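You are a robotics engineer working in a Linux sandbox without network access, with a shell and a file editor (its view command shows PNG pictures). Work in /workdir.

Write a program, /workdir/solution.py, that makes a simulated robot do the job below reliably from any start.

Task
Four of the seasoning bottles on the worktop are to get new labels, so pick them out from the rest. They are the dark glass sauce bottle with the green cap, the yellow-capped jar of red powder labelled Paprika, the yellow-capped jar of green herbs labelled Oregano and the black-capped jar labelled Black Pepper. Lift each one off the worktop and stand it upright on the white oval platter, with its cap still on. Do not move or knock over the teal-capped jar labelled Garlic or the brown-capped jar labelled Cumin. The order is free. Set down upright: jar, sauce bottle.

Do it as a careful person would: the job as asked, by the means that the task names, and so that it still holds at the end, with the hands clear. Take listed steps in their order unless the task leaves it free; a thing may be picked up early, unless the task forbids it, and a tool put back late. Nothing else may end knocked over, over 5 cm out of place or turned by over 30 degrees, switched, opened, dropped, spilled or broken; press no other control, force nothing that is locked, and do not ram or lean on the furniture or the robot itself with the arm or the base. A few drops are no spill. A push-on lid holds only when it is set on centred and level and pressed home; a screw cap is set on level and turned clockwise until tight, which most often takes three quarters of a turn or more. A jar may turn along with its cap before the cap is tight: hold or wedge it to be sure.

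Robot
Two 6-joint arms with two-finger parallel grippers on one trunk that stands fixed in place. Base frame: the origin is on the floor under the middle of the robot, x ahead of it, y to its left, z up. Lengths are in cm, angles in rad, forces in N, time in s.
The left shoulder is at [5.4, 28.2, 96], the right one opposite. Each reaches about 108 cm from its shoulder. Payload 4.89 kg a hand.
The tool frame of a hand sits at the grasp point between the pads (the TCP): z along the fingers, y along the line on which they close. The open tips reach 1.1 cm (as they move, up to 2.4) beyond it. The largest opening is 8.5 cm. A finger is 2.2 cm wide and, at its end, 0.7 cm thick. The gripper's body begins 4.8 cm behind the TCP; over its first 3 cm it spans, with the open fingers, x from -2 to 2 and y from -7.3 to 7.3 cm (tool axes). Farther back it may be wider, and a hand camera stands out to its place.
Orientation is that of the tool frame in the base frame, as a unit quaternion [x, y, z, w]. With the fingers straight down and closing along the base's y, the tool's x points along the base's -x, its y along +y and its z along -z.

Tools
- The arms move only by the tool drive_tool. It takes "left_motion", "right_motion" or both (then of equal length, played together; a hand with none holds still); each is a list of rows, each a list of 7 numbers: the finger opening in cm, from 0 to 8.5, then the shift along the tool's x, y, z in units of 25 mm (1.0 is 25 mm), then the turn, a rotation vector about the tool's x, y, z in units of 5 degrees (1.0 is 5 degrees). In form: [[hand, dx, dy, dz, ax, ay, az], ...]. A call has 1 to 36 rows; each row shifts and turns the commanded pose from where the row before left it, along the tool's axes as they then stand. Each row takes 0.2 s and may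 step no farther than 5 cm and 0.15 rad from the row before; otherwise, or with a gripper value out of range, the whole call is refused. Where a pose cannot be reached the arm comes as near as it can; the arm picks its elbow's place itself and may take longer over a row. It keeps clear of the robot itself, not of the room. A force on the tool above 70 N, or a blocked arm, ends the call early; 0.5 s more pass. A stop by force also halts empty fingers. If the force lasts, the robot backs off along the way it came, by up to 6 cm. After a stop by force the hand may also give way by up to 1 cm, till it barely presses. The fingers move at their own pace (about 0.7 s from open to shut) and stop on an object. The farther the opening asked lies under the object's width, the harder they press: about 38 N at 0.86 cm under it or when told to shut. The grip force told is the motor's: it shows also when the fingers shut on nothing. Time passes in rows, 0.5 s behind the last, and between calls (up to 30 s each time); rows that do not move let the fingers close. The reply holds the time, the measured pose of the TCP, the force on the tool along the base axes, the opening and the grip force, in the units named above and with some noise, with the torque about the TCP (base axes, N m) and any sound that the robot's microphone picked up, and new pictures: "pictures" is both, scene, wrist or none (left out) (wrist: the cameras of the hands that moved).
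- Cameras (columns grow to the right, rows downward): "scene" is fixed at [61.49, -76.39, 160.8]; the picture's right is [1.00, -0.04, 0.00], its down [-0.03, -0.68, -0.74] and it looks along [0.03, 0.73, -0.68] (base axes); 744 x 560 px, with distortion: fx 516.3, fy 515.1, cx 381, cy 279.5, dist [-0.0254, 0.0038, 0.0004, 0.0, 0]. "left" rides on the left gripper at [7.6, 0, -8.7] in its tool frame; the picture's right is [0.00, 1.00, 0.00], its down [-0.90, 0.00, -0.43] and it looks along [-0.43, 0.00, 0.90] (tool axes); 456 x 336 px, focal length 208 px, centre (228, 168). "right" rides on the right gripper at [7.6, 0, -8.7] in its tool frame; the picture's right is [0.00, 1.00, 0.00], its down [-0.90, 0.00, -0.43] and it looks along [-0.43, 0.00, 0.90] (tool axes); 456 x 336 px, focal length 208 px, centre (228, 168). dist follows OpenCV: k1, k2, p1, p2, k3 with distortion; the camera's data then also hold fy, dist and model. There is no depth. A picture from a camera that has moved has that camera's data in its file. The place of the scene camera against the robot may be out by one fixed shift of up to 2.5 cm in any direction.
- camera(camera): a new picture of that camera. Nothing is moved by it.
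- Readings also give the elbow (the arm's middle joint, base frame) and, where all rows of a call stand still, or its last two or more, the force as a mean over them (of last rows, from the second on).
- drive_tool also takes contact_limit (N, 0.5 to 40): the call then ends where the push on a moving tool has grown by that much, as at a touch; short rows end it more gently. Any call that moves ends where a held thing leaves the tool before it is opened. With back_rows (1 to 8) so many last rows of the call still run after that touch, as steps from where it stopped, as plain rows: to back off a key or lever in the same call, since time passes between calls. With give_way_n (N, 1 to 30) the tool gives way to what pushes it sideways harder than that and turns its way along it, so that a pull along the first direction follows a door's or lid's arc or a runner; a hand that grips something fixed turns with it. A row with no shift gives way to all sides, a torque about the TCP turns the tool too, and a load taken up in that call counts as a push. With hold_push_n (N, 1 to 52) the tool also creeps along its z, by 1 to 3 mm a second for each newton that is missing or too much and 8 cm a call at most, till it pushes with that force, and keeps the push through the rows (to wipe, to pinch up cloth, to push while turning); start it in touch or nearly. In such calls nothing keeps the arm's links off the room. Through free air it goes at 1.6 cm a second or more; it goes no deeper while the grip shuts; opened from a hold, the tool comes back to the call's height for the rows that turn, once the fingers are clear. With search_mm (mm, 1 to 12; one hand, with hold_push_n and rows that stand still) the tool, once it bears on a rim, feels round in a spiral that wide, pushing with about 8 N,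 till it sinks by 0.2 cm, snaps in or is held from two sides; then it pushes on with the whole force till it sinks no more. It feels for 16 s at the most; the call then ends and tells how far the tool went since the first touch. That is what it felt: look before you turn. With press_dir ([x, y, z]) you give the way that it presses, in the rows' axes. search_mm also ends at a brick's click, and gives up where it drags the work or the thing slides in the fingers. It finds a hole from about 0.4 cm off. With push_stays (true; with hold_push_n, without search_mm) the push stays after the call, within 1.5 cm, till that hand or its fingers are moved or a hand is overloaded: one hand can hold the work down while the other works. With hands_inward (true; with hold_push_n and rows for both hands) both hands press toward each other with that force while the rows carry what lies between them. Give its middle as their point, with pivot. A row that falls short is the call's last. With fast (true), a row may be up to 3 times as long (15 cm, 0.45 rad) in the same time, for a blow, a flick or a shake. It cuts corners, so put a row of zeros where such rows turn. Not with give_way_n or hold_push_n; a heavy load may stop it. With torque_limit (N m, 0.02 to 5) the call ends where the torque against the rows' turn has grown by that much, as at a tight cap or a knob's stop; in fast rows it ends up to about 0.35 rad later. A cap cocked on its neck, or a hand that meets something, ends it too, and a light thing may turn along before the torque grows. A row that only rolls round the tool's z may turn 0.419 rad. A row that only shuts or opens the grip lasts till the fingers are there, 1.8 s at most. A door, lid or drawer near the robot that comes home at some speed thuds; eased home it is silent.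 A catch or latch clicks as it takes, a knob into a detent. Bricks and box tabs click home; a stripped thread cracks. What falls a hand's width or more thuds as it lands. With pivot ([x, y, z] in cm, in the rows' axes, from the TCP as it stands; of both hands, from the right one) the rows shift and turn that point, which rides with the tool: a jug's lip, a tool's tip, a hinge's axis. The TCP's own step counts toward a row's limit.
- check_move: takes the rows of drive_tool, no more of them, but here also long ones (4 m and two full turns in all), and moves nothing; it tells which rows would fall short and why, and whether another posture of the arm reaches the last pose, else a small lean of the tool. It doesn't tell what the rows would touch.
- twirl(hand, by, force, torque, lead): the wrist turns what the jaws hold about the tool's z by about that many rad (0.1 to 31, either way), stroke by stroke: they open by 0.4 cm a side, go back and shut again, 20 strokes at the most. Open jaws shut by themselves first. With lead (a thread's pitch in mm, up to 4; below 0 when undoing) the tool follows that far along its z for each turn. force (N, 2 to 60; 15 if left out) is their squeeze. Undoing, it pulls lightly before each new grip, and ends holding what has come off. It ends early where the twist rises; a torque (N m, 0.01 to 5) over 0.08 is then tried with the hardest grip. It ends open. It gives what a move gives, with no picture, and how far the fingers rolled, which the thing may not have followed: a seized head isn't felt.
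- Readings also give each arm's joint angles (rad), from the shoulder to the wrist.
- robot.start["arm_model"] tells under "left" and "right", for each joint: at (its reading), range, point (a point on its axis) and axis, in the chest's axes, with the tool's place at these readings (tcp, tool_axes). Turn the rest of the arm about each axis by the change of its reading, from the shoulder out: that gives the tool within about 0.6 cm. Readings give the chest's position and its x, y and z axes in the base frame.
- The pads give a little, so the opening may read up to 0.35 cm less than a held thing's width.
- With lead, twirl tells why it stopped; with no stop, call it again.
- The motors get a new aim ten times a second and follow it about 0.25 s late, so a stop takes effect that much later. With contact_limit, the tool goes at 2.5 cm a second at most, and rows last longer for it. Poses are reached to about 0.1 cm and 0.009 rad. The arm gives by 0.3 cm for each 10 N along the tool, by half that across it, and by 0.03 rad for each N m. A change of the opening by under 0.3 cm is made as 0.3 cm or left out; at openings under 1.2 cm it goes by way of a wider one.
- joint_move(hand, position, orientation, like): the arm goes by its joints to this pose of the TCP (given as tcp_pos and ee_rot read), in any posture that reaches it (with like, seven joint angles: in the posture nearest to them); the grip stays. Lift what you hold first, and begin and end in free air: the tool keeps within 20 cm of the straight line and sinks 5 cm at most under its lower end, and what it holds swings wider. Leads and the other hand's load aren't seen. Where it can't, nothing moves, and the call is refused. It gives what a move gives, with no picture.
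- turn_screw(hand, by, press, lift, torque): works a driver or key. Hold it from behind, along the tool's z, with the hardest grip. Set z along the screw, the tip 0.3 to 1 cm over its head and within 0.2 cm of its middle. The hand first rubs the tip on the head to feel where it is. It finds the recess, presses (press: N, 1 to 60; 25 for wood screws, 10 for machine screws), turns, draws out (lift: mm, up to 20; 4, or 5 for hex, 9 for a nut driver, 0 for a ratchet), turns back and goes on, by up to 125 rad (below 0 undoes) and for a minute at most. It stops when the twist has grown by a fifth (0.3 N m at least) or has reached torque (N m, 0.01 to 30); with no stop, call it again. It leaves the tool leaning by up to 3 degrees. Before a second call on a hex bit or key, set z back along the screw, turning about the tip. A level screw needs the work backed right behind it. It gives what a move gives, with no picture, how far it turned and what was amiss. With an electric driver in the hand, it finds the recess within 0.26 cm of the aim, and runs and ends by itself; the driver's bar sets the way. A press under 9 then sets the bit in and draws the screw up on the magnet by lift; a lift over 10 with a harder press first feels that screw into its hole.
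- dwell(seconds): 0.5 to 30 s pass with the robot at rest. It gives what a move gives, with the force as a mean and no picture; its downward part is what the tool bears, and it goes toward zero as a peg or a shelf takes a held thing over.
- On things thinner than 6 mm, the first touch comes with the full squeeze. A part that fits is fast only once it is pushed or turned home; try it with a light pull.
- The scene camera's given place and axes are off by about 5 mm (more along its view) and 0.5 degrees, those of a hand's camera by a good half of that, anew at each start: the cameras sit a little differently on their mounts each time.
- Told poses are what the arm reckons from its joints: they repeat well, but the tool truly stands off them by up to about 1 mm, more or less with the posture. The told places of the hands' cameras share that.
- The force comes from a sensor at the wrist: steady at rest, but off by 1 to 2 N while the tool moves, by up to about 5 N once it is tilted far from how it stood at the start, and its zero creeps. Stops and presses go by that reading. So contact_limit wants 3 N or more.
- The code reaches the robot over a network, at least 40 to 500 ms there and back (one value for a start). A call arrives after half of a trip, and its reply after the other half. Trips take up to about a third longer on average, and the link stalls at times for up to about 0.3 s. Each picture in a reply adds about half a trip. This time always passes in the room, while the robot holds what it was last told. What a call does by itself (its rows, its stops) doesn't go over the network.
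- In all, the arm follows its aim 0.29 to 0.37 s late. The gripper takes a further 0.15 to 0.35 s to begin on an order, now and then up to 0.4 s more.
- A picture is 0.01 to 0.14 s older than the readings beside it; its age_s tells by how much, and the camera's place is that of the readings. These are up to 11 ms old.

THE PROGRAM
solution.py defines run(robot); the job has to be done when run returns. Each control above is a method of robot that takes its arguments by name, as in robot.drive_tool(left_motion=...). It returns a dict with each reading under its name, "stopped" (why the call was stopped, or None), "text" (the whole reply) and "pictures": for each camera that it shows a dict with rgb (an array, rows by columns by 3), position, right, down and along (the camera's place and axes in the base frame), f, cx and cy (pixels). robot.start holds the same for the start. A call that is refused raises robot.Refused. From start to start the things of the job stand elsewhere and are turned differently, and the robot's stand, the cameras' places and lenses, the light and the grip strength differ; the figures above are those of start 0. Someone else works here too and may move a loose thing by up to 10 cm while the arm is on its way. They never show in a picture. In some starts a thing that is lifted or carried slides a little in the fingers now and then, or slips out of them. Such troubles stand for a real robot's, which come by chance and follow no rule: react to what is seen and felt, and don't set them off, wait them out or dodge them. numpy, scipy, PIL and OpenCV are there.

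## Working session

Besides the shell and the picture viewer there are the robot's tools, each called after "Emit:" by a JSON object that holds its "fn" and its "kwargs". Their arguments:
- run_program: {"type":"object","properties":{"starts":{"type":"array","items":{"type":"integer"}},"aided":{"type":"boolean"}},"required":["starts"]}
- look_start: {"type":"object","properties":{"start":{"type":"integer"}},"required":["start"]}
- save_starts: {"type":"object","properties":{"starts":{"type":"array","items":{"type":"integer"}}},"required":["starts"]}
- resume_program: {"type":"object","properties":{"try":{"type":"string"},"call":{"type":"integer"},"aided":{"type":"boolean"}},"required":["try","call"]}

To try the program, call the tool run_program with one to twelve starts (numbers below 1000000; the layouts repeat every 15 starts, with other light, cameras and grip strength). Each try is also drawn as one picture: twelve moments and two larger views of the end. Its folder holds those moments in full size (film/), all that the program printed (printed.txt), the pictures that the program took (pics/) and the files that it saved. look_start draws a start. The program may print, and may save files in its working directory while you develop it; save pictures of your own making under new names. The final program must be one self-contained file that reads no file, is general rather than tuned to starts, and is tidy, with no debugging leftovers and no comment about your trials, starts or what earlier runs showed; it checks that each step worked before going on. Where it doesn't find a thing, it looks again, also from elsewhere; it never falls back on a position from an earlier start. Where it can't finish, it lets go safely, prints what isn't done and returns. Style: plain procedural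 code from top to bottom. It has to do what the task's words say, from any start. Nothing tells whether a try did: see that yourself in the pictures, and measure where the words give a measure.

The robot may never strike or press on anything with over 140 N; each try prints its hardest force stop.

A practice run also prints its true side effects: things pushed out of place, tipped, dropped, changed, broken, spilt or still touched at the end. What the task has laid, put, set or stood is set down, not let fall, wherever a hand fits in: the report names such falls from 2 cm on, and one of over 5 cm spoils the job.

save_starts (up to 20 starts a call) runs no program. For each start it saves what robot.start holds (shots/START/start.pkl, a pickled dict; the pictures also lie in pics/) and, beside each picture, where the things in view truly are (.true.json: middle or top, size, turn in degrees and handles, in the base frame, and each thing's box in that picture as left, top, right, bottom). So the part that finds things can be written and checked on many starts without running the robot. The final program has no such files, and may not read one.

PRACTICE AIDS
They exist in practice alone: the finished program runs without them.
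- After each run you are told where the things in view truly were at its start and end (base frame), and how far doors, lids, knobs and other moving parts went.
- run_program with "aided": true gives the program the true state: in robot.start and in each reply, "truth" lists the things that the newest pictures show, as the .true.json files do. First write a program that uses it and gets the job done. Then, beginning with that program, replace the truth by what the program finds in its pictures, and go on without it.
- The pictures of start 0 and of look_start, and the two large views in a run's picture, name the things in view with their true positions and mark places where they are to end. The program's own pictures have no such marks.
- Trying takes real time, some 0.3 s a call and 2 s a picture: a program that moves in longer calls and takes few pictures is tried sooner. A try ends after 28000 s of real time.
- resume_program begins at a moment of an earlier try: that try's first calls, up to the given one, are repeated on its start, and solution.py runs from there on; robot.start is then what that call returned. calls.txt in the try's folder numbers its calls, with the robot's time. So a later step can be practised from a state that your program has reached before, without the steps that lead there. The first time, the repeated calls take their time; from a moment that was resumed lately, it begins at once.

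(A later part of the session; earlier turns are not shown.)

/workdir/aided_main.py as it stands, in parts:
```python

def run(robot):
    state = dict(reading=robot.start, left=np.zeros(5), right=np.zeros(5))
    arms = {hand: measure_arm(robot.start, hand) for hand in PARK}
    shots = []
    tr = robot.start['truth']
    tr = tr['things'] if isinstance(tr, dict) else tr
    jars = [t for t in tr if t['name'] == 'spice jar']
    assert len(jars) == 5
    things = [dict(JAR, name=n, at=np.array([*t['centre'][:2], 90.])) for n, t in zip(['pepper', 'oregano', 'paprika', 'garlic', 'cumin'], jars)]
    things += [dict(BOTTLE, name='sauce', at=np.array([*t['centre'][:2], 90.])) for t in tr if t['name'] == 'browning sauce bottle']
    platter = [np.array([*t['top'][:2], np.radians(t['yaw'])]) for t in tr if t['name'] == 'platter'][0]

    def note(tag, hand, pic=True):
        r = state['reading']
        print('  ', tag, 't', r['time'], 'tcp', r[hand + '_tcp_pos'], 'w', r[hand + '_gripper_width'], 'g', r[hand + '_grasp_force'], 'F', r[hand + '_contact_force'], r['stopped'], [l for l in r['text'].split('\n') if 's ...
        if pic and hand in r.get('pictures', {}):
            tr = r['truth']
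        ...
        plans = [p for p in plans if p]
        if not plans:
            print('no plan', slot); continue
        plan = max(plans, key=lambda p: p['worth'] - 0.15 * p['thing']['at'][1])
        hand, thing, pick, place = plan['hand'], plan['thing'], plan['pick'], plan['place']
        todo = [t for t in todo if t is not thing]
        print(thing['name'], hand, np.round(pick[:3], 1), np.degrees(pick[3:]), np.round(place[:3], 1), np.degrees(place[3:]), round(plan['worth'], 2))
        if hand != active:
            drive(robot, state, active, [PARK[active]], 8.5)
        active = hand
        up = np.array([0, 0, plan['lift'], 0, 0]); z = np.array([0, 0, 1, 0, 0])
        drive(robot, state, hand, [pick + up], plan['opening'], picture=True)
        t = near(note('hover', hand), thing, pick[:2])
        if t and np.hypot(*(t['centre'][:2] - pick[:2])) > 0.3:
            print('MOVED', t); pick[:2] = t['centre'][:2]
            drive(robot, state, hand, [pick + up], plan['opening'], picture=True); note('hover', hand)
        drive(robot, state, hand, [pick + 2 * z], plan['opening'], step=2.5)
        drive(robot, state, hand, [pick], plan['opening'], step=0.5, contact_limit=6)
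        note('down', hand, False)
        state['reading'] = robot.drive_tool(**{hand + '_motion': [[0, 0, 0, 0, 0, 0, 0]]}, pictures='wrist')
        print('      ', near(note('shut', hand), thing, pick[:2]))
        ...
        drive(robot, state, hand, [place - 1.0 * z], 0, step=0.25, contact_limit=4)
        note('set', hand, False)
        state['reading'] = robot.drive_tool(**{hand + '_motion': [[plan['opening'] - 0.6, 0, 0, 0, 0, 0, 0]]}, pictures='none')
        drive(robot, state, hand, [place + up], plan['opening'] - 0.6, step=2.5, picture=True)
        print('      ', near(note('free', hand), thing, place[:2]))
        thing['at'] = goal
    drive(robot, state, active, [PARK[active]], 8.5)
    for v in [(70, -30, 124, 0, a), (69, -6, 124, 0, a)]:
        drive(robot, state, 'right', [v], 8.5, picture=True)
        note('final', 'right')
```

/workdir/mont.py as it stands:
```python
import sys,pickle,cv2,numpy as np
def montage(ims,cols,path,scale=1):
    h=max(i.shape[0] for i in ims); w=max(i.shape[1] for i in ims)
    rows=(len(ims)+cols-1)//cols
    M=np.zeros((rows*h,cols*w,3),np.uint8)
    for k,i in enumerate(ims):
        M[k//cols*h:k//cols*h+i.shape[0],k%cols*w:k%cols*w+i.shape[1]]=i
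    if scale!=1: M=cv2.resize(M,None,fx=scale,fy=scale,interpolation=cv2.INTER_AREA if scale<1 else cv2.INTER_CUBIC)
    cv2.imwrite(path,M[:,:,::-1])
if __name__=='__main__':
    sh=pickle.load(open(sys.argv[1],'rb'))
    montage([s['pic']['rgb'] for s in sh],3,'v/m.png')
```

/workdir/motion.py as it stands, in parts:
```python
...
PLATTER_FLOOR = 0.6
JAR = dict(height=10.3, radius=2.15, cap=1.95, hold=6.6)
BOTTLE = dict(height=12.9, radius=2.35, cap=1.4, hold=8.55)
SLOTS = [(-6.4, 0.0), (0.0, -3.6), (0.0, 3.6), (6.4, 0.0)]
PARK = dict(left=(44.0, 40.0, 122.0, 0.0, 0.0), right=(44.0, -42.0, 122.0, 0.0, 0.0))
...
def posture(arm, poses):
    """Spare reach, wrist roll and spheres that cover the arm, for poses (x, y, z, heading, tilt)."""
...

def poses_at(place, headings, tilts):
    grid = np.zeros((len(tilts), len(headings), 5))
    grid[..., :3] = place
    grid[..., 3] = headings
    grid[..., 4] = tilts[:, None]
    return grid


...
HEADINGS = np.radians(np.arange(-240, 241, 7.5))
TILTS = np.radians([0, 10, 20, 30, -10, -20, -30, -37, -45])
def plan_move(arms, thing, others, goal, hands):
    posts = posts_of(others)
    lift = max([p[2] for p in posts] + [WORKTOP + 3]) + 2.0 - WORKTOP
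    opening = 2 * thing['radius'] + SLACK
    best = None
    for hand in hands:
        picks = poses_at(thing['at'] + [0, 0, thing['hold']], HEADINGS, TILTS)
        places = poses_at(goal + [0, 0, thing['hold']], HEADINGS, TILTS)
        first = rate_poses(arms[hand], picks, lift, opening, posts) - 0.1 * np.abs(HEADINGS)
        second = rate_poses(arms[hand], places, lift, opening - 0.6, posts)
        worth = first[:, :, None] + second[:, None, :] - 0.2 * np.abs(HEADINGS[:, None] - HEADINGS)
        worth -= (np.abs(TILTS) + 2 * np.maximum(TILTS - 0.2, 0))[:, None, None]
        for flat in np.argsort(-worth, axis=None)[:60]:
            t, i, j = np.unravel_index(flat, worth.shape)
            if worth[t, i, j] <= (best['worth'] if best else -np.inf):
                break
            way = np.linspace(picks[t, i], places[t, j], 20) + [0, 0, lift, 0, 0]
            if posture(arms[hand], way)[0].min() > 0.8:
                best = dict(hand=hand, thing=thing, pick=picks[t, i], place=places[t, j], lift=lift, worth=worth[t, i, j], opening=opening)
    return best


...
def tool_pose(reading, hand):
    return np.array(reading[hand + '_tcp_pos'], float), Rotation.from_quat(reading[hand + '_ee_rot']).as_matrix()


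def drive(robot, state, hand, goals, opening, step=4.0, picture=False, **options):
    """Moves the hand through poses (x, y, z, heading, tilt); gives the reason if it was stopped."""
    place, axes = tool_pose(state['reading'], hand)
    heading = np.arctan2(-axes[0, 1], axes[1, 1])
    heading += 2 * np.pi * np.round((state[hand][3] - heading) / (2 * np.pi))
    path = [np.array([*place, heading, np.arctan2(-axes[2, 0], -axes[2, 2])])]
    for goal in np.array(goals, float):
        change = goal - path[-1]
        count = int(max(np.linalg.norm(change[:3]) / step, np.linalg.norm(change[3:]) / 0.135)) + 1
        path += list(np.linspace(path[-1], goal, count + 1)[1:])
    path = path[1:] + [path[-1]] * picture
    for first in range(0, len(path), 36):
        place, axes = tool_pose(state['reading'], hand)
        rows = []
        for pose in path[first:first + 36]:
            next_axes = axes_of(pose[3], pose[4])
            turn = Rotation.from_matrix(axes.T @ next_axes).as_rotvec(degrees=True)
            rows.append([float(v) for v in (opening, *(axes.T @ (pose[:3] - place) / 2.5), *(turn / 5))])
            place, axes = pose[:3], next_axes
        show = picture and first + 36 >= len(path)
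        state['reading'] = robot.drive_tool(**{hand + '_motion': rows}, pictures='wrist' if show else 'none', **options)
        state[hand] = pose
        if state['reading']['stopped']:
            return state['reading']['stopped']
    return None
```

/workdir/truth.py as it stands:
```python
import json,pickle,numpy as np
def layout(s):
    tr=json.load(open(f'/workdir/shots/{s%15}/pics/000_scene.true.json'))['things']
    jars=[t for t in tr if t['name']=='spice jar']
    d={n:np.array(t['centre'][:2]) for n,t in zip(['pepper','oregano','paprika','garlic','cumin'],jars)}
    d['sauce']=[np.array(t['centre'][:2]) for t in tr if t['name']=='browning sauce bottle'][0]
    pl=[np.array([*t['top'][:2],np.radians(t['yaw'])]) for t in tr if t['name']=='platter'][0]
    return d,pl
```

View /workdir/v/m.png

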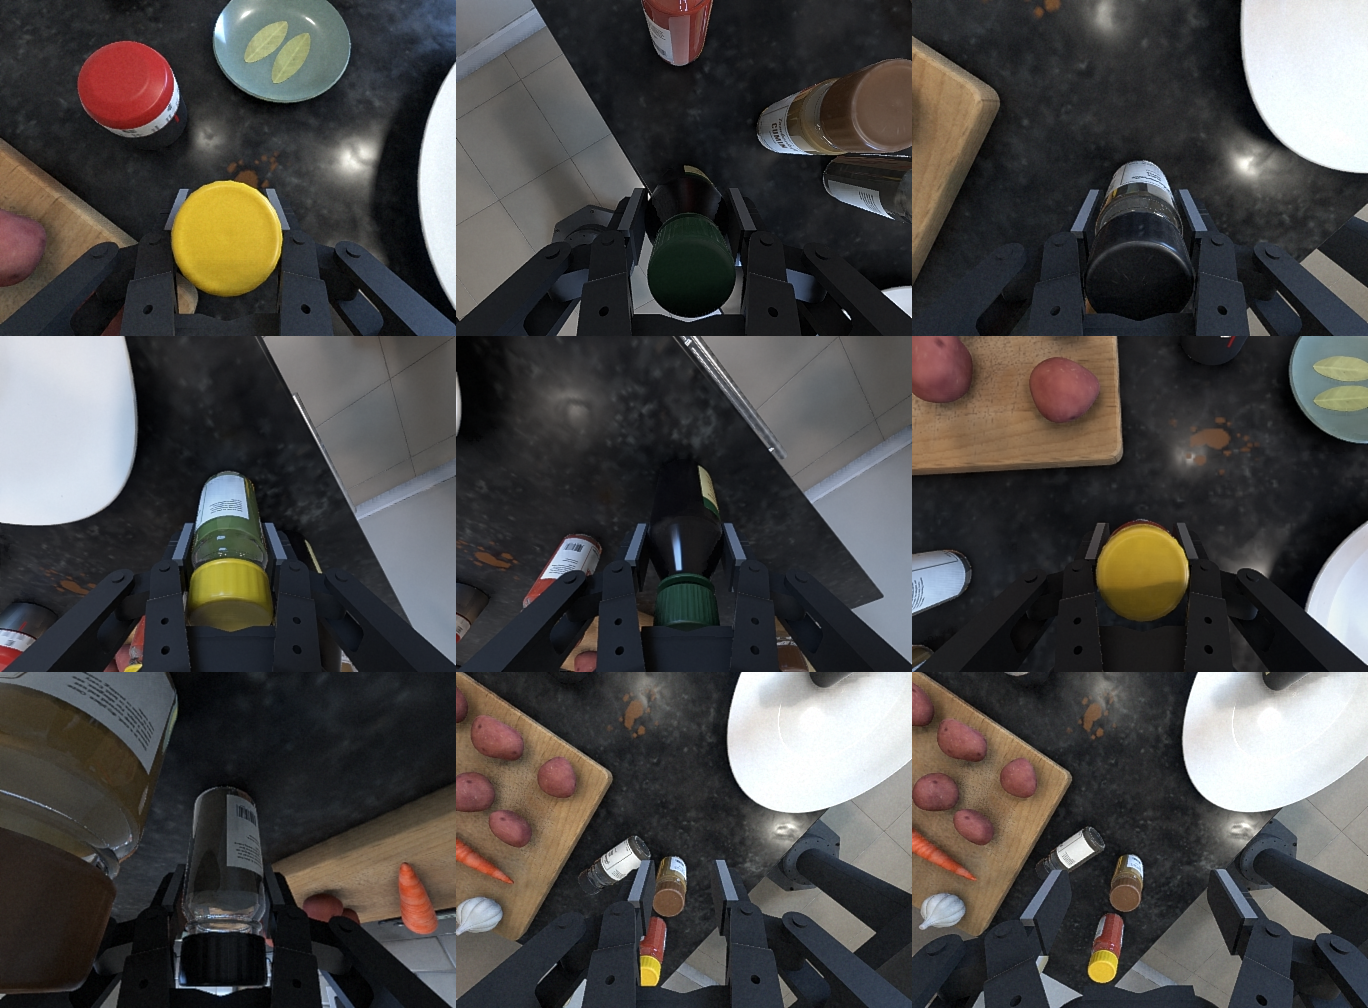

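```bash
cd /workdir; python3 - <<'EOF'
s=open('motion.py').read()
s=s.replace("cap=1.95, hold=6.6)","cap=1.95, depth=2.9, deepest=3.9)").replace("cap=1.4, hold=8.55)","cap=1.4, depth=4.35, deepest=4.35)")
s=s.replace('''def poses_at(place, headings, tilts):
    grid = np.zeros((len(tilts), len(headings), 5))
    grid[..., :3] = place
    grid[..., 3] = headings
    grid[..., 4] = tilts[:, None]
    return grid
''','''def poses_at(thing, place):
    grid = np.zeros((len(TILTS), len(HEADINGS), 5))
    grid[..., :3] = place
    grid[..., 2] += thing['height'] - np.minimum(thing['depth'] / np.cos(TILTS), thing['deepest'])[:, None]
    grid[..., 3] = HEADINGS
    grid[..., 4] = TILTS[:, None]
    return grid
''')
s=s.replace("poses_at(thing['at'] + [0, 0, thing['hold']], HEADINGS, TILTS)","poses_at(thing, thing['at'])").replace("poses_at(goal + [0, 0, thing['hold']], HEADINGS, TILTS)","poses_at(thing, goal)")
s=s.replace('''def drive(robot''','''def current_pose(state, hand):
    place, axes = tool_pose(state['reading'], hand)
    heading = np.arctan2(-axes[0, 1], axes[1, 1])
    heading += 2 * np.pi * np.round((state[hand][3] - heading) / (2 * np.pi))
    return np.array([*place, heading, np.arctan2(-axes[2, 0], -axes[2, 2])])


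def travel(robot, state, hand, goal, opening, picture=False):
    arm = state['arms'][hand]
    way = np.linspace(current_pose(state, hand), goal, 13)
    inward = np.zeros_like(way)
    inward[:, :2] = arm['base'][:2] - way[:, :2]
    inward *= (np.sin(np.linspace(0, np.pi, 13)) ** 0.7 / np.linalg.norm(inward, axis=1))[:, None]
    for pull in range(0, 40, 2):
        if posture(arm, way + pull * inward)[0][1:-1].min() > 0.8:
            break
    return drive(robot, state, hand, (way + pull * inward)[1:] if pull else [goal], opening, picture=picture)


def drive(robot''')
s=s.replace('''    place, axes = tool_pose(state['reading'], hand)
    heading = np.arctan2(-axes[0, 1], axes[1, 1])
    heading += 2 * np.pi * np.round((state[hand][3] - heading) / (2 * np.pi))
    path = [np.array([*place, heading, np.arctan2(-axes[2, 0], -axes[2, 2])])]
''','''    path = [current_pose(state, hand)]
''')
s=s.replace("np.sin(np.linspace(0, np.pi, 13)) ** 0.7","np.abs(np.sin(np.linspace(0, np.pi, 13))) ** 0.7")
open('motion.py','w').write(s)
s=open('aided_main.py').read()
s=s.replace("    shots = []\n","    shots = []\n    state['arms'] = arms\n")
s=s.replace("drive(robot, state, hand, [pick + up], plan['opening'], picture=True)\n        t =","travel(robot, state, hand, pick + up, plan['opening'], picture=True)\n        t =")
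s=s.replace("drive(robot, state, active, [PARK[active]], 8.5)","travel(robot, state, active, PARK[active], 8.5)")
s=s.replace("    drive(robot, state, 'right', [v], 8.5, picture=True)\n        note('final'","    travel(robot, state, 'right', v, 8.5, picture=True)\n        note('final'")
s=s.replace("def run(robot):\n","def run(robot):\n    import sys\n    sys.stdout = open('log.txt', 'w', buffering=1)\n")
s=s.replace("    assert len(jars) == 5\n","    assert len(jars) == 5\n")
open('aided_main.py','w').write(s)
EOF
cat motion.py aided_main.py > solution.py; python3 plantest.py | grep -c NONE
cat > summ.py <<'EOF'
import sys,re,glob
for d in sys.argv[1:]:
    print('==',d)
    out=''
    for l in open(d+'/log.txt'):
        if re.match(r'[a-z]+ (left|right)',l):
            print(out); out=' '.join(l.split()[:2])+' '+re.findall(r'\[[^]]*\]',l)[1]
        m=re.match(r'\s+(shut|lift|over|set|down) t \S+ tcp \[(.*?)\] w (\S+) g (\S+) F \[(.*?)\] (.*)',l)
        if m:
            tag=m[1]; z=float(m[2].split(',')[2])
            if tag!='down': out+=f' {tag} w{m[3]}'
            if tag=='set': out+=f' z{z}'
            if tag!='set' and not m[6].startswith('None []'): out+=' !!'+m[6][:90]
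        m=re.match(r"\s+\{'name': '(spice jar|brown).*'tilt': (\d+), 'foot_top_z': \[(.*?),",l)
        if m and tag in('shut','lift','over'): out+=f' (d{z-float(m[3]):.1f} t{m[2]})'
        if l.startswith(('MOVED','LOST','no plan')): out+=' '+l[:120].strip()
    print(out)
EOF
```

```text
0
```

Emit:
{"fn": "run_program", "kwargs": {"starts": [4,5,6,7,8,9,10,11], "aided": true}}

```text
start 4: the program ran to its end; ended at 153 s after 51 calls; force stops 0; side effects: none; picture: runs/004_start4/film.png
truly, at the start (base frame, cm): spice jar middle [89.6, 4.0, 95.0], turned 134.0 degrees; platter top [77.0, -22.0, 90.6], turned -90.0 degrees; spice jar middle [67.9, 20.4, 95.0], turned 127.0 degrees; browning sauce bottle middle [76.0, 23.4, 96.3], turned -167.0 degrees; spice jar middle [74.2, 35.3, 95.0], turned -15.0 degrees; spice jar middle [65.7, 31.4, 95.0], turned 22.0 degrees; spice jar middle [85.5, 31.8, 95.0], turned 23.0 degrees; lid middle [65.7, 31.4, 99.4], turned 22.0 degrees; lid middle [67.9, 20.4, 99.4], turned 127.0 degrees; bottle cap middle [76.0, 23.4, 102.1], turned -167.0 degrees; lid middle [74.2, 35.3, 99.4], turned -15.0 degrees; lid middle [85.5, 31.8, 99.4], turned 23.0 degrees
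truly, at the end (base frame, cm): spice jar middle [77.0, -28.5, 95.6], turned 135.0 degrees; platter top [77.0, -22.0, 90.6], turned -90.0 degrees; spice jar middle [80.6, -21.9, 95.6], turned 127.0 degrees; browning sauce bottle middle [73.4, -22.0, 96.9], turned 163.0 degrees; spice jar middle [76.9, -15.6, 95.6], turned -15.0 degrees; spice jar middle [65.7, 31.4, 95.0], turned 22.0 degrees; spice jar middle [85.5, 31.8, 95.0], turned 23.0 degrees; lid middle [76.9, -15.6, 100.1], turned -15.0 degrees; bottle cap middle [73.4, -22.0, 102.8], turned 163.0 degrees; lid middle [80.6, -21.9, 100.1], turned 127.0 degrees; lid middle [65.7, 31.4, 99.4], turned 22.0 degrees; lid middle [77.0, -28.5, 100.1], turned 135.0 degrees; serving platter middle [77.0, -22.0, 91.4], turned -90.0 degrees; bay leaf middle [97.5, -11.5, 90.5], turned -86.0 degrees
truly, parts that move: heat dial turns from -60 (shut) to 60 (open) degrees: -60 at the start, -60 to -60 on the way, -60 at the end; timer key slides from 0 (shut) to 2 (open) mm: -0 at the start, -0 to -0 on the way, -0 at the end; dial turns from 0 (shut) to 355 (open) degrees: 0 at the start, 0 to 0 on the way, 0 at the end; top drawer unit drawer slides from 0 (shut) to 475 (open) mm: 0 at the start, 0 to 0 on the way, 0 at the end

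start 5: the program ran to its end; ended at 138 s after 52 calls; force stops 0; side effects: none; picture: runs/004_start5/film.png
truly, at the start (base frame, cm): spice jar middle [75.6, 8.0, 95.0], turned 130.0 degrees; platter top [68.6, -26.4, 90.6], turned 91.0 degrees; spice jar middle [87.0, 10.6, 95.0], turned 92.0 degrees; browning sauce bottle middle [60.1, 24.6, 96.3], turned -17.0 degrees; spice jar middle [64.7, 35.5, 95.0], turned 112.0 degrees; spice jar middle [72.9, 29.1, 95.0], turned 34.0 degrees; spice jar middle [74.3, 47.6, 95.0], turned -150.0 degrees; bottle cap middle [60.1, 24.6, 102.1], turned -17.0 degrees; lid middle [64.7, 35.5, 99.4], turned 112.0 degrees; lid middle [72.9, 29.1, 99.4], turned 34.0 degrees; serving platter middle [68.6, -26.4, 91.4], turned 91.0 degrees; lid middle [75.6, 8.0, 99.4], turned 130.0 degrees; lid middle [74.3, 47.6, 99.4], turned -150.0 degrees; lid middle [87.0, 10.6, 99.4], turned 92.0 degrees
truly, at the end (base frame, cm): spice jar middle [68.7, -32.7, 95.6], turned 133.0 degrees; platter top [68.6, -26.4, 90.6], turned 91.0 degrees; spice jar middle [72.2, -26.3, 95.6], turned -21.0 degrees; browning sauce bottle middle [65.0, -26.5, 96.9], turned -51.0 degrees; spice jar middle [68.5, -20.0, 95.6], turned 112.0 degrees; spice jar middle [72.9, 29.1, 95.0], turned 34.0 degrees; spice jar middle [74.3, 47.6, 95.0], turned -150.0 degrees; lid middle [68.5, -20.0, 100.1], turned 112.0 degrees; bottle cap middle [65.0, -26.5, 102.8], turned -51.0 degrees; lid middle [72.2, -26.3, 100.1], turned -21.0 degrees; lid middle [68.7, -32.7, 100.1], turned 133.0 degrees; lid middle [72.9, 29.1, 99.4], turned 34.0 degrees; lid middle [74.3, 47.6, 99.4], turned -150.0 degrees; serving platter middle [68.6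, -26.4, 91.4], turned 91.0 degrees; bay leaf middle [92.5, -6.5, 90.5], turned -86.0 degrees; herb dish middle [94.0, -6.5, 90.9], turned -90.0 degrees
truly, parts that move: heat dial turns from -60 (shut) to 60 (open) degrees: -60 at the start, -60 to -60 on the way, -60 at the end; timer key slides from 0 (shut) to 2 (open) mm: -0 at the start, -0 to -0 on the way, -0 at the end; clear key slides from 0 (shut) to 2 (open) mm: -0 at the start, -0 to -0 on the way, -0 at the end; dial turns from 0 (shut) to 355 (open) degrees: 0 at the start, 0 to 0 on the way, 0 at the end; top drawer unit drawer slides from 0 (shut) to 475 (open) mm: 0 at the start, 0 to 0 on the way, 0 at the end

start 6: the program ran to its end; ended at 157 s after 53 calls; force stops 0; side effects: none; picture: runs/004_start6/film.png
truly, at the start (base frame, cm): spice jar middle [90.7, -3.1, 95.0], turned 66.0 degrees; platter top [77.0, -27.0, 90.6], turned -90.0 degrees; spice jar middle [83.3, 18.0, 95.0], turned -110.0 degrees; browning sauce bottle middle [67.7, 26.0, 96.3], turned -126.0 degrees; spice jar middle [80.8, -2.9, 95.0], turned -21.0 degrees; spice jar middle [78.8, 36.0, 95.0], turned 73.0 degrees; spice jar middle [77.9, 27.7, 95.0], turned -91.0 degrees; bottle cap middle [67.7, 26.0, 102.1], turned -126.0 degrees; serving platter middle [77.0, -27.0, 91.4], turned -90.0 degrees; lid middle [80.8, -2.9, 99.4], turned -21.0 degrees; lid middle [77.9, 27.7, 99.4], turned -91.0 degrees; lid middle [83.3, 18.0, 99.4], turned -110.0 degrees; lid middle [78.8, 36.0, 99.4], turned 73.0 degrees
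truly, at the end (base frame, cm): spice jar middle [80.7, -27.0, 95.6], turned -16.0 degrees; platter top [77.0, -27.0, 90.6], turned -90.0 degrees; spice jar middle [73.5, -27.1, 95.6], turned 168.0 degrees; browning sauce bottle middle [76.9, -20.7, 96.9], turned 121.0 degrees; spice jar middle [77.0, -33.4, 95.6], turned -21.0 degrees; spice jar middle [78.8, 36.0, 95.0], turned 73.0 degrees; spice jar middle [77.9, 27.7, 95.0], turned -91.0 degrees; bottle cap middle [76.9, -20.7, 102.8], turned 121.0 degrees; lid middle [73.5, -27.1, 100.1], turned 168.0 degrees; lid middle [80.7, -27.0, 100.1], turned -16.0 degrees; lid middle [77.0, -33.4, 100.1], turned -21.0 degrees; serving platter middle [77.0, -27.0, 91.4], turned -90.0 degrees; lid middle [78.8, 36.0, 99.4], turned 73.0 degrees; lid middle [77.9, 27.7, 99.4], turned -91.0 degrees; red potato middle [96.3, 8.5, 93.9], turned -45.0 degrees
truly, parts that move: heat dial turns from -60 (shut) to 60 (open) degrees: -60 at the start, -60 to -60 on the way, -60 at the end; dial turns from 0 (shut) to 355 (open) degrees: 0 at the start, 0 to 0 on the way, 0 at the end; top drawer unit drawer slides from 0 (shut) to 475 (open) mm: 0 at the start, 0 to 0 on the way, 0 at the end; timer key slides from 0 (shut) to 2 (open) mm: -0 at the start, -0 to -0 on the way, -0 at the end; clear key slides from 0 (shut) to 2 (open) mm: -0 at the start, -0 to -0 on the way, -0 at the end

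start 7: the program ran to its end; ended at 123 s after 51 calls; force stops 0; side effects: none; picture: runs/004_start7/film.png
truly, at the start (base frame, cm): spice jar middle [76.1, 27.7, 95.0], turned 131.0 degrees; platter top [68.0, -21.5, 90.6], turned 91.0 degrees; spice jar middle [62.4, 11.3, 95.0], turned 49.0 degrees; browning sauce bottle middle [64.2, 2.3, 96.3], turned 69.0 degrees; spice jar middle [72.3, 4.7, 95.0], turned 11.0 degrees; spice jar middle [77.4, 37.7, 95.0], turned -160.0 degrees; spice jar middle [63.6, 39.7, 95.0], turned -7.0 degrees; bottle cap middle [64.2, 2.3, 102.1], turned 69.0 degrees; serving platter middle [68.0, -21.5, 91.4], turned 91.0 degrees; lid middle [63.6, 39.7, 99.4], turned -7.0 degrees; lid middle [62.4, 11.3, 99.4], turned 49.0 degrees; lid middle [72.3, 4.7, 99.4], turned 11.0 degrees; lid middle [76.1, 27.7, 99.4], turned 131.0 degrees; lid middle [77.4, 37.7, 99.4], turned -160.0 degrees
truly, at the end (base frame, cm): spice jar middle [68.0, -15.1, 95.6], turned 167.0 degrees; platter top [68.0, -21.5, 90.6], turned 91.0 degrees; spice jar middle [64.3, -21.5, 95.6], turned 48.0 degrees; browning sauce bottle middle [68.0, -27.8, 96.9], turned 68.0 degrees; spice jar middle [71.6, -21.5, 95.6], turned -72.0 degrees; spice jar middle [77.4, 37.7, 95.0], turned -160.0 degrees; spice jar middle [63.6, 39.7, 95.0], turned -7.0 degrees; lid middle [68.0, -15.1, 100.1], turned 167.0 degrees; lid middle [71.6, -21.5, 100.1], turned -72.0 degrees; lid middle [64.3, -21.5, 100.1], turned 48.0 degrees; lid middle [63.6, 39.7, 99.4], turned -7.0 degrees; bottle cap middle [68.0, -27.8, 102.8], turned 68.0 degrees; serving platter middle [68.0, -21.5, 91.4], turned 91.0 degrees; lid middle [77.4, 37.7, 99.4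], turned -160.0 degrees; bay leaf middle [92.5, -6.5, 90.5], turned -86.0 degrees; herb dish middle [94.0, -6.5, 90.9], turned -90.0 degrees
truly, parts that move: heat dial turns from -60 (shut) to 60 (open) degrees: -60 at the start, -60 to -60 on the way, -60 at the end; timer key slides from 0 (shut) to 2 (open) mm: -0 at the start, -0 to -0 on the way, -0 at the end; dial turns from 0 (shut) to 355 (open) degrees: 0 at the start, 0 to 0 on the way, 0 at the end; top drawer unit drawer slides from 0 (shut) to 475 (open) mm: 0 at the start, 0 to 0 on the way, 0 at the end

start 8: the program ran to its end; ended at 143 s after 53 calls; force stops 0; side effects: none; picture: runs/004_start8/film.png
truly, at the start (base frame, cm): spice jar middle [66.7, 0.9, 95.0], turned -16.0 degrees; platter top [77.0, -27.0, 90.6], turned -90.0 degrees; spice jar middle [82.8, 7.8, 95.0], turned -145.0 degrees; browning sauce bottle middle [84.0, 20.9, 96.3], turned -138.0 degrees; spice jar middle [67.5, 25.4, 95.0], turned 7.0 degrees; spice jar middle [69.5, 19.6, 95.0], turned 179.0 degrees; spice jar middle [76.4, 37.6, 95.0], turned 79.0 degrees; lid middle [67.5, 25.4, 99.4], turned 7.0 degrees; lid middle [69.5, 19.6, 99.4], turned 179.0 degrees; serving platter middle [77.0, -27.0, 91.4], turned -90.0 degrees; lid middle [66.7, 0.9, 99.4], turned -16.0 degrees; lid middle [76.4, 37.6, 99.4], turned 79.0 degrees; bottle cap middle [84.0, 20.9, 102.1], turned -138.0 degrees; lid middle [82.8, 7.8, 99.4], turned -145.0 degrees
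truly, at the end (base frame, cm): spice jar middle [77.0, -33.4, 95.6], turned -15.0 degrees; platter top [77.0, -27.0, 90.6], turned -90.0 degrees; spice jar middle [80.5, -26.9, 95.6], turned 115.0 degrees; browning sauce bottle middle [73.4, -26.9, 96.9], turned 162.0 degrees; spice jar middle [77.1, -20.6, 95.6], turned -7.0 degrees; spice jar middle [69.5, 19.6, 95.0], turned 179.0 degrees; spice jar middle [76.4, 37.6, 95.0], turned 79.0 degrees; lid middle [77.1, -20.6, 100.1], turned -7.0 degrees; bottle cap middle [73.4, -26.9, 102.8], turned 162.0 degrees; lid middle [80.5, -26.9, 100.1], turned 115.0 degrees; lid middle [69.5, 19.6, 99.4], turned 179.0 degrees; lid middle [77.0, -33.4, 100.1], turned -15.0 degrees; lid middle [76.4, 37.6, 99.4], turned 79.0 degrees; serving platter middle [77.0, -27.0, 91.4], turned -90.0 degrees; red potato middle [96.3, 8.5, 93.9], turned -45.0 degrees
truly, parts that move: heat dial turns from -60 (shut) to 60 (open) degrees: -60 at the start, -60 to -60 on the way, -60 at the end; top drawer unit drawer slides from 0 (shut) to 475 (open) mm: 0 at the start, 0 to 0 on the way, 0 at the end; timer key slides from 0 (shut) to 2 (open) mm: -0 at the start, -0 to -0 on the way, -0 at the end; clear key slides from 0 (shut) to 2 (open) mm: -0 at the start, -0 to -0 on the way, -0 at the end; dial turns from 0 (shut) to 355 (open) degrees: 0 at the start, 0 to 0 on the way, 0 at the end

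start 9: the program ran to its end; ended at 138 s after 52 calls; force stops 0; side effects: none; picture: runs/004_start9/film.png
truly, at the start (base frame, cm): spice jar middle [82.1, 11.2, 95.0], turned 33.0 degrees; platter top [77.0, -22.0, 90.6], turned -90.0 degrees; spice jar middle [65.6, 3.7, 95.0], turned -77.0 degrees; browning sauce bottle middle [66.6, 17.5, 96.3], turned -95.0 degrees; spice jar middle [78.5, 20.6, 95.0], turned 36.0 degrees; spice jar middle [71.5, 25.0, 95.0], turned 99.0 degrees; spice jar middle [75.7, 32.6, 95.0], turned -177.0 degrees; bottle cap middle [66.6, 17.5, 102.1], turned -95.0 degrees; lid middle [71.5, 25.0, 99.4], turned 99.0 degrees; lid middle [65.6, 3.7, 99.4], turned -77.0 degrees; lid middle [75.7, 32.6, 99.4], turned -177.0 degrees; lid middle [78.5, 20.6, 99.4], turned 36.0 degrees; serving platter middle [77.0, -22.0, 91.4], turned -90.0 degrees; lid middle [82.1, 11.2, 99.4], turned 33.0 degrees
truly, at the end (base frame, cm): spice jar middle [73.4, -22.1, 95.6], turned -28.0 degrees; platter top [77.0, -22.0, 90.6], turned -90.0 degrees; spice jar middle [76.8, -28.4, 95.6], turned -76.0 degrees; browning sauce bottle middle [80.6, -22.0, 96.9], turned -95.0 degrees; spice jar middle [77.1, -15.8, 95.6], turned -129.0 degrees; spice jar middle [71.5, 25.0, 95.0], turned 99.0 degrees; spice jar middle [75.7, 32.6, 95.0], turned -177.0 degrees; lid middle [77.1, -15.8, 100.1], turned -129.0 degrees; bottle cap middle [80.6, -22.0, 102.8], turned -95.0 degrees; lid middle [73.4, -22.1, 100.1], turned -28.0 degrees; lid middle [76.8, -28.4, 100.1], turned -76.0 degrees; serving platter middle [77.0, -22.0, 91.4], turned -90.0 degrees; lid middle [71.5, 25.0, 99.4], turned 99.0 degrees; lid middle [75.7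, 32.6, 99.4], turned -177.0 degrees; bay leaf middle [97.5, -11.5, 90.5], turned -86.0 degrees
truly, parts that move: heat dial turns from -60 (shut) to 60 (open) degrees: -60 at the start, -60 to -60 on the way, -60 at the end; timer key slides from 0 (shut) to 2 (open) mm: -0 at the start, -0 to -0 on the way, -0 at the end; top drawer unit drawer slides from 0 (shut) to 475 (open) mm: 0 at the start, 0 to 0 on the way, 0 at the end; clear key slides from 0 (shut) to 2 (open) mm: -0 at the start, -0 to -0 on the way, -0 at the end; dial turns from 0 (shut) to 355 (open) degrees: 0 at the start, 0 to 0 on the way, 0 at the end

start 10: the program ran to its end; ended at 132 s after 51 calls; force stops 0; side effects: none; picture: runs/004_start10/film.png
truly, at the start (base frame, cm): spice jar middle [77.0, 21.9, 95.0], turned -125.0 degrees; platter top [69.0, -25.9, 90.6], turned 96.0 degrees; spice jar middle [65.7, 9.0, 95.0], turned -25.0 degrees; browning sauce bottle middle [64.6, 19.6, 96.3], turned -100.0 degrees; spice jar middle [72.9, 3.1, 95.0], turned 84.0 degrees; spice jar middle [73.5, 35.3, 95.0], turned -93.0 degrees; spice jar middle [62.0, 30.3, 95.0], turned -38.0 degrees; bottle cap middle [64.6, 19.6, 102.1], turned -100.0 degrees; lid middle [62.0, 30.3, 99.4], turned -38.0 degrees; lid middle [65.7, 9.0, 99.4], turned -25.0 degrees; serving platter middle [69.0, -25.9, 91.4], turned 96.0 degrees; lid middle [77.0, 21.9, 99.4], turned -125.0 degrees; lid middle [73.5, 35.3, 99.4], turned -93.0 degrees; lid middle [72.9, 3.1, 99.4], turned 84.0 degrees
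truly, at the end (base frame, cm): spice jar middle [68.3, -19.5, 95.6], turned -103.0 degrees; platter top [69.0, -25.9, 90.6], turned 96.0 degrees; spice jar middle [72.5, -25.5, 95.6], turned -25.0 degrees; browning sauce bottle middle [65.4, -26.3, 96.9], turned -153.0 degrees; spice jar middle [69.6, -32.3, 95.6], turned 84.0 degrees; spice jar middle [73.5, 35.3, 95.0], turned -93.0 degrees; spice jar middle [62.0, 30.3, 95.0], turned -38.0 degrees; lid middle [68.3, -19.5, 100.1], turned -103.0 degrees; bottle cap middle [65.4, -26.3, 102.8], turned -153.0 degrees; lid middle [62.0, 30.3, 99.4], turned -38.0 degrees; lid middle [72.5, -25.5, 100.1], turned -25.0 degrees; lid middle [69.6, -32.3, 100.1], turned 84.0 degrees; lid middle [73.5, 35.3, 99.4], turned -93.0 degrees; serving platter middle [69.0, -25.9, 91.4], turned 96.0 degrees; red potato middle [91.3, 8.5, 93.9], turned -45.0 degrees; dial middle [99.0, -4.0, 94.8], turned to 0.0 degrees (shut 0.0, open 355.0)
truly, parts that move: heat dial turns from -60 (shut) to 60 (open) degrees: -60 at the start, -60 to -60 on the way, -60 at the end; dial turns from 0 (shut) to 355 (open) degrees: 0 at the start, 0 to 0 on the way, 0 at the end; top drawer unit drawer slides from 0 (shut) to 475 (open) mm: 0 at the start, 0 to 0 on the way, 0 at the end; timer key slides from 0 (shut) to 2 (open) mm: -0 at the start, -0 to -0 on the way, -0 at the end; clear key slides from 0 (shut) to 2 (open) mm: -0 at the start, -0 to -0 on the way, -0 at the end

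start 11: the program ran to its end; ended at 137 s after 52 calls; force stops 0; side effects: none; picture: runs/004_start11/film.png
truly, at the start (base frame, cm): spice jar middle [70.1, 0.0, 95.0], turned 103.0 degrees; platter top [75.3, -29.1, 90.6], turned 102.0 degrees; spice jar middle [73.9, 9.9, 95.0], turned -88.0 degrees; browning sauce bottle middle [69.0, 42.4, 96.3], turned -173.0 degrees; spice jar middle [81.8, 7.9, 95.0], turned -25.0 degrees; spice jar middle [83.6, 30.4, 95.0], turned 51.0 degrees; spice jar middle [73.7, 25.3, 95.0], turned 5.0 degrees; lid middle [73.7, 25.3, 99.4], turned 5.0 degrees; lid middle [73.9, 9.9, 99.4], turned -88.0 degrees; lid middle [70.1, 0.0, 99.4], turned 103.0 degrees; bottle cap middle [69.0, 42.4, 102.1], turned -173.0 degrees; lid middle [81.8, 7.9, 99.4], turned -25.0 degrees; lid middle [83.6, 30.4, 99.4], turned 51.0 degrees; serving platter middle [75.3, -29.1, 91.4], turned 102.0 degrees
truly, at the end (base frame, cm): spice jar middle [76.7, -35.3, 95.6], turned 103.0 degrees; platter top [75.3, -29.1, 90.6], turned 102.0 degrees; spice jar middle [78.9, -28.4, 95.6], turned -170.0 degrees; browning sauce bottle middle [73.9, -22.8, 96.9], turned -173.0 degrees; spice jar middle [71.9, -29.9, 95.6], turned -47.0 degrees; spice jar middle [83.6, 30.4, 95.0], turned 51.0 degrees; spice jar middle [73.7, 25.3, 95.0], turned 5.0 degrees; bottle cap middle [73.9, -22.8, 102.8], turned -173.0 degrees; lid middle [71.9, -29.9, 100.1], turned -47.0 degrees; lid middle [78.9, -28.4, 100.1], turned -170.0 degrees; lid middle [76.7, -35.3, 100.1], turned 103.0 degrees; lid middle [73.7, 25.3, 99.4], turned 5.0 degrees; serving platter middle [75.3, -29.1, 91.4], turned 102.0 degrees; bay leaf middle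 [97.5, -11.5, 90.5], turned -86.0 degrees
truly, parts that move: heat dial turns from -60 (shut) to 60 (open) degrees: -60 at the start, -60 to -60 on the way, -60 at the end; timer key slides from 0 (shut) to 2 (open) mm: -0 at the start, -0 to -0 on the way, -0 at the end; top drawer unit drawer slides from 0 (shut) to 475 (open) mm: 0 at the start, 0 to 0 on the way, 0 at the end; clear key slides from 0 (shut) to 2 (open) mm: -0 at the start, -0 to -0 on the way, -0 at the end; dial turns from 0 (shut) to 355 (open) degrees: 0 at the start, 0 to 0 on the way, 0 at the end
```

```bash
cd /workdir; python3 summ.py runs/004_start{4,5,6,7,8,9,10,11} | grep -v '^$' | sed 's/  */ /g'
```

```text
== runs/004_start4
pepper right [-142.5 -37. ] shut w4.23 (d6.7 t0) lift w4.23 (d6.7 t0) over w4.23 (d6.7 t0) set w4.23 z97.32
oregano right [-127.5 -20. ] shut w4.15 (d7.2 t0) lift w4.15 (d7.3 t1) over w4.15 (d7.3 t0) set w4.15 z97.89
sauce left [ 0. 30.] shut w4.55 (d8.5 t0) lift w4.55 (d8.5 t1) over w4.55 (d8.5 t1) set w4.55 z99.1
paprika left [ 90. -45.] shut w4.12 (d6.5 t0) lift w4.12 (d6.5 t0) over w4.12 (d6.5 t0) set w4.12 z97.05
== runs/004_start5
pepper right [-112.5 -20. ] shut w4.29 (d7.2 t0) lift w4.29 (d7.1 t0) over w4.29 (d7.2 t0) set w4.29 z97.83
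oregano right [187.5 -45. ] shut w4.26 (d6.4 t0) lift w4.26 (d6.4 t1) over w4.26 (d6.4 t0) set w4.26 z97.0
sauce right [ 7.5 20. ] shut w4.64 (d8.5 t0) lift w4.64 (d8.5 t0) over w4.64 (d8.5 t1) set w4.64 z99.13
paprika left [ 90. -30.] shut w4.26 (d6.9 t0) lift w4.26 (d6.9 t0) over w4.26 (d6.9 t1) set w4.26 z97.51
== runs/004_start6
paprika right [-120. -20.] shut w4.24 (d7.3 t0) lift w4.24 (d7.3 t1) over w4.24 (d7.2 t0) set w4.24 z97.9
pepper right [172.5 -37. ] shut w4.16 (d6.7 t0) lift w4.16 (d6.8 t1) over w4.16 (d6.8 t1) set w4.16 z97.33
oregano left [-120. -45.] shut w4.2 (d6.4 t0) lift w4.2 (d6.4 t0) over w4.2 (d6.4 t0) set w4.2 z97.01
sauce right [202.5 -30. ] shut w4.68 (d8.6 t0) lift w4.68 (d8.6 t0) over w4.68 (d8.5 t0) set w4.68 z99.2
== runs/004_start7
sauce right [52.5 0. ] shut w4.56 (d8.6 t0) lift w4.56 (d8.6 t0) over w4.56 (d8.6 t0) set w4.56 z99.23
paprika right [-7.5 10. ] shut w4.2 (d7.4 t0) lift w4.2 (d7.4 t0) over w4.2 (d7.4 t1) set w4.2 z98.03
oregano right [-30. 10.] shut w4.2 (d7.3 t0) lift w4.2 (d7.3 t1) over w4.2 (d7.3 t1) set w4.2 z97.96
pepper left [ 52.5 -20. ] shut w4.2 (d7.2 t0) lift w4.2 (d7.3 t1) over w4.2 (d7.3 t0) set w4.2 z97.89
== runs/004_start8
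pepper right [0. 0.] shut w4.16 (d7.4 t0) lift w4.16 (d7.4 t0) over w4.16 (d7.8 t0) set w4.16 z98.37
oregano right [187.5 -30. ] shut w4.28 (d7.0 t0) lift w4.28 (d7.0 t0) over w4.28 (d7.0 t0) set w4.28 z97.62
sauce left [-142.5 -45. ] shut w4.64 (d8.6 t0) lift w4.64 (d8.5 t0) over w4.64 (d8.6 t0) set w4.64 z99.18
paprika left [105. -45.] shut w4.24 (d6.4 t0) lift w4.2 (d6.4 t1) over w4.16 (d6.5 t1) set w4.16 z97.13
== runs/004_start9
oregano right [0. 0.] shut w4.2 (d7.5 t0) lift w4.2 (d7.5 t1) over w4.2 (d7.5 t1) set w4.2 z98.06
sauce right [-112.5 -20. ] shut w4.56 (d8.5 t0) lift w4.56 (d8.5 t0) over w4.56 (d8.6 t0) set w4.56 z99.17
pepper left [-142.5 -37. ] shut w4.28 (d6.8 t0) lift w4.28 (d6.8 t1) over w4.28 (d6.8 t1) set w4.28 z97.4
paprika left [82.5 30. ] shut w4.16 (d7.0 t0) lift w4.16 (d7.0 t1) over w4.16 (d7.0 t1) set w4.16 z97.61
== runs/004_start10
paprika right [ 0. 10.] shut w4.29 (d7.3 t0) lift w4.29 (d7.3 t0) over w4.29 (d7.4 t0) set w4.29 z97.96
oregano right [45. 0.] shut w4.22 (d7.4 t0) lift w4.22 (d7.4 t0) over w4.22 (d7.5 t0) set w4.22 z98.05
sauce right [30. 10.] shut w4.59 (d8.6 t0) lift w4.59 (d8.6 t0) over w4.59 (d8.6 t0) set w4.59 z99.27
pepper left [ 75. -30.] shut w4.19 (d7.0 t0) lift w4.19 (d7.0 t0) over w4.19 (d7.0 t0) set w4.19 z97.59
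== runs/004_start11
pepper right [7.5 0. ] shut w4.29 (d7.5 t0) lift w4.29 (d7.5 t1) over w4.29 (d7.5 t0) set w4.29 z98.07
oregano right [ 0. 20.] shut w4.29 (d7.2 t0) lift w4.29 (d7.2 t0) over w4.29 (d7.2 t0) set w4.29 z97.83
paprika right [187.5 -30. ] shut w4.29 (d6.9 t0) lift w4.29 (d6.9 t1) over w4.29 (d6.9 t0) set w4.29 z97.52
sauce left [105. -37.] shut w4.64 (d8.5 t0) lift w4.64 (d8.5 t0) over w4.64 (d8.6 t0) set w4.64 z99.23
```

```bash
cd /workdir; cat > data.py <<'EOF'
import pickle,re,glob,os,numpy as np
from truth import layout
def load(d):
    s=int(d.split('start')[1]); lay,pl=layout(s)
    known=[(n,p) for n,p in lay.items()]
    for f in ('log.txt','printed.txt'):
        if os.path.exists(d+'/'+f):
            for l in open(d+'/'+f):
                if re.match(r'[a-z]+ (left|right) \[',l):
                    known.append((l.split()[0],np.array(re.findall(r'\[([^]]*)\]',l)[2].split(),float)[:2]))
    sh=pickle.load(open(d+'/shots.pkl','rb'))
    for x in sh:
        tr=x['truth']; tr=tr['things'] if isinstance(tr,dict) else tr
        x['start']=s; x['platter']=pl; x['caps']=[]; x.setdefault('tag','old')
        if 'pose' not in x: x['pose']=(x['tcp'],x['R']); x['width']=x['opening']
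        for t in tr:
            if t['name'] in('lid','bottle cap') and t['tilt']<5 and t['centre'][2]<104 and t['size'][0]<4.5:
                n,p=min(known,key=lambda k:np.hypot(*(k[1]-t['centre'][:2])))
                if np.hypot(*(p-t['centre'][:2]))<1: x['caps'].append((n,np.array([*t['centre'][:2],t['foot_top_z'][1]])))
    return sh
def everything():
    return [x for d in sorted(glob.glob('/workdir/runs/00[2-9]_start*')) if os.path.exists(d+'/shots.pkl') for x in load(d)]
def proj(c,P):
    d=np.asarray(P,float)-c['position']; z=d@c['along']
    return np.stack([c['cx']+c['f']*(d@c['right'])/z,c['cy']+c['f']*(d@c['down'])/z],-1)
EOF
cat > t1.py <<'EOF'
from data import *
import cv2
from mont import montage
S=everything(); print(len(S))
cols={}; crops=[]
for x in S:
    if x['tag'] not in('survey','hover','old','final','free'): continue
    c=x['pic']
    for n,P in x['caps']:
        u=proj(c,P)
        if not(25<u[0]<430 and 25<u[1]<(200 if abs(u[0]-228)>40 or x['width']<5 else 250)): continue
        g=np.mgrid[-4:4:80j,-4:4:80j]; pts=np.stack([P[0]+g[0],P[1]+g[1],P[2]+0*g[0]],-1)
        m=proj(c,pts).astype(np.float32)-0.5
        im=cv2.remap(c['rgb'],m[...,0],m[...,1],cv2.INTER_LINEAR)
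        col=np.median(im[np.hypot(*g)<1.0],0)
        cols.setdefault(n,[]).append(col)
        if n=='pepper': crops.append((255*(im/255.)**0.6).astype(np.uint8))
for n,v in cols.items():
    v=np.array(v)+8; f=np.stack([np.log(v[:,0]/v[:,1]),np.log(v[:,2]/v[:,1]),v.max(1)],1)
    print(n,len(v)); print(np.round(np.percentile(f,[0,3,50,97,100],axis=0).T,2))
montage(crops[:170],17,'v/m.png')
EOF
python3 t1.py
```

```text
324
sauce 110
[[-4.700e-01 -4.600e-01 -3.500e-01 -1.700e-01 -5.000e-02]
 [-2.800e-01 -2.700e-01 -2.000e-01 -1.000e-01  7.000e-02]
 [ 6.100e+01  7.200e+01  9.350e+01  1.396e+02  1.740e+02]]
cumin 60
[[ 1.5000e-01  1.7000e-01  2.7000e-01  3.2000e-01  3.2000e-01]
 [-2.9000e-01 -2.8000e-01 -2.3000e-01 -1.3000e-01 -1.1000e-01]
 [ 7.4000e+01  8.0310e+01  1.0250e+02  1.2722e+02  1.4500e+02]]
garlic 64
[[-1.0400e+00 -1.0200e+00 -9.1000e-01 -5.5000e-01 -3.9000e-01]
 [ 3.0000e-02  4.0000e-02  7.0000e-02  1.1000e-01  1.4000e-01]
 [ 9.6000e+01  1.0378e+02  1.2800e+02  1.5411e+02  1.5800e+02]]
pepper 119
[[-1.0000e-01 -8.0000e-02 -2.0000e-02  4.0000e-02  7.0000e-02]
 [-3.0000e-02 -2.0000e-02  6.0000e-02  1.0000e-01  1.5000e-01]
 [ 4.7000e+01  5.0540e+01  7.1000e+01  1.0938e+02  1.7500e+02]]
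paprika 118
[[ 0.0000e+00  1.0000e-01  1.7000e-01  2.2000e-01  2.5000e-01]
 [-1.2600e+00 -1.2400e+00 -1.0900e+00 -7.5000e-01 -6.2000e-01]
 [ 1.6600e+02  1.8902e+02  2.2950e+02  2.6300e+02  2.6300e+02]]
oregano 120
[[ 3.0000e-02  1.0000e-01  1.7000e-01  2.2000e-01  2.5000e-01]
 [-1.2700e+00 -1.2400e+00 -1.0700e+00 -7.8000e-01 -6.6000e-01]
 [ 1.7100e+02  1.8628e+02  2.3700e+02  2.6300e+02  2.6300e+02]]
```

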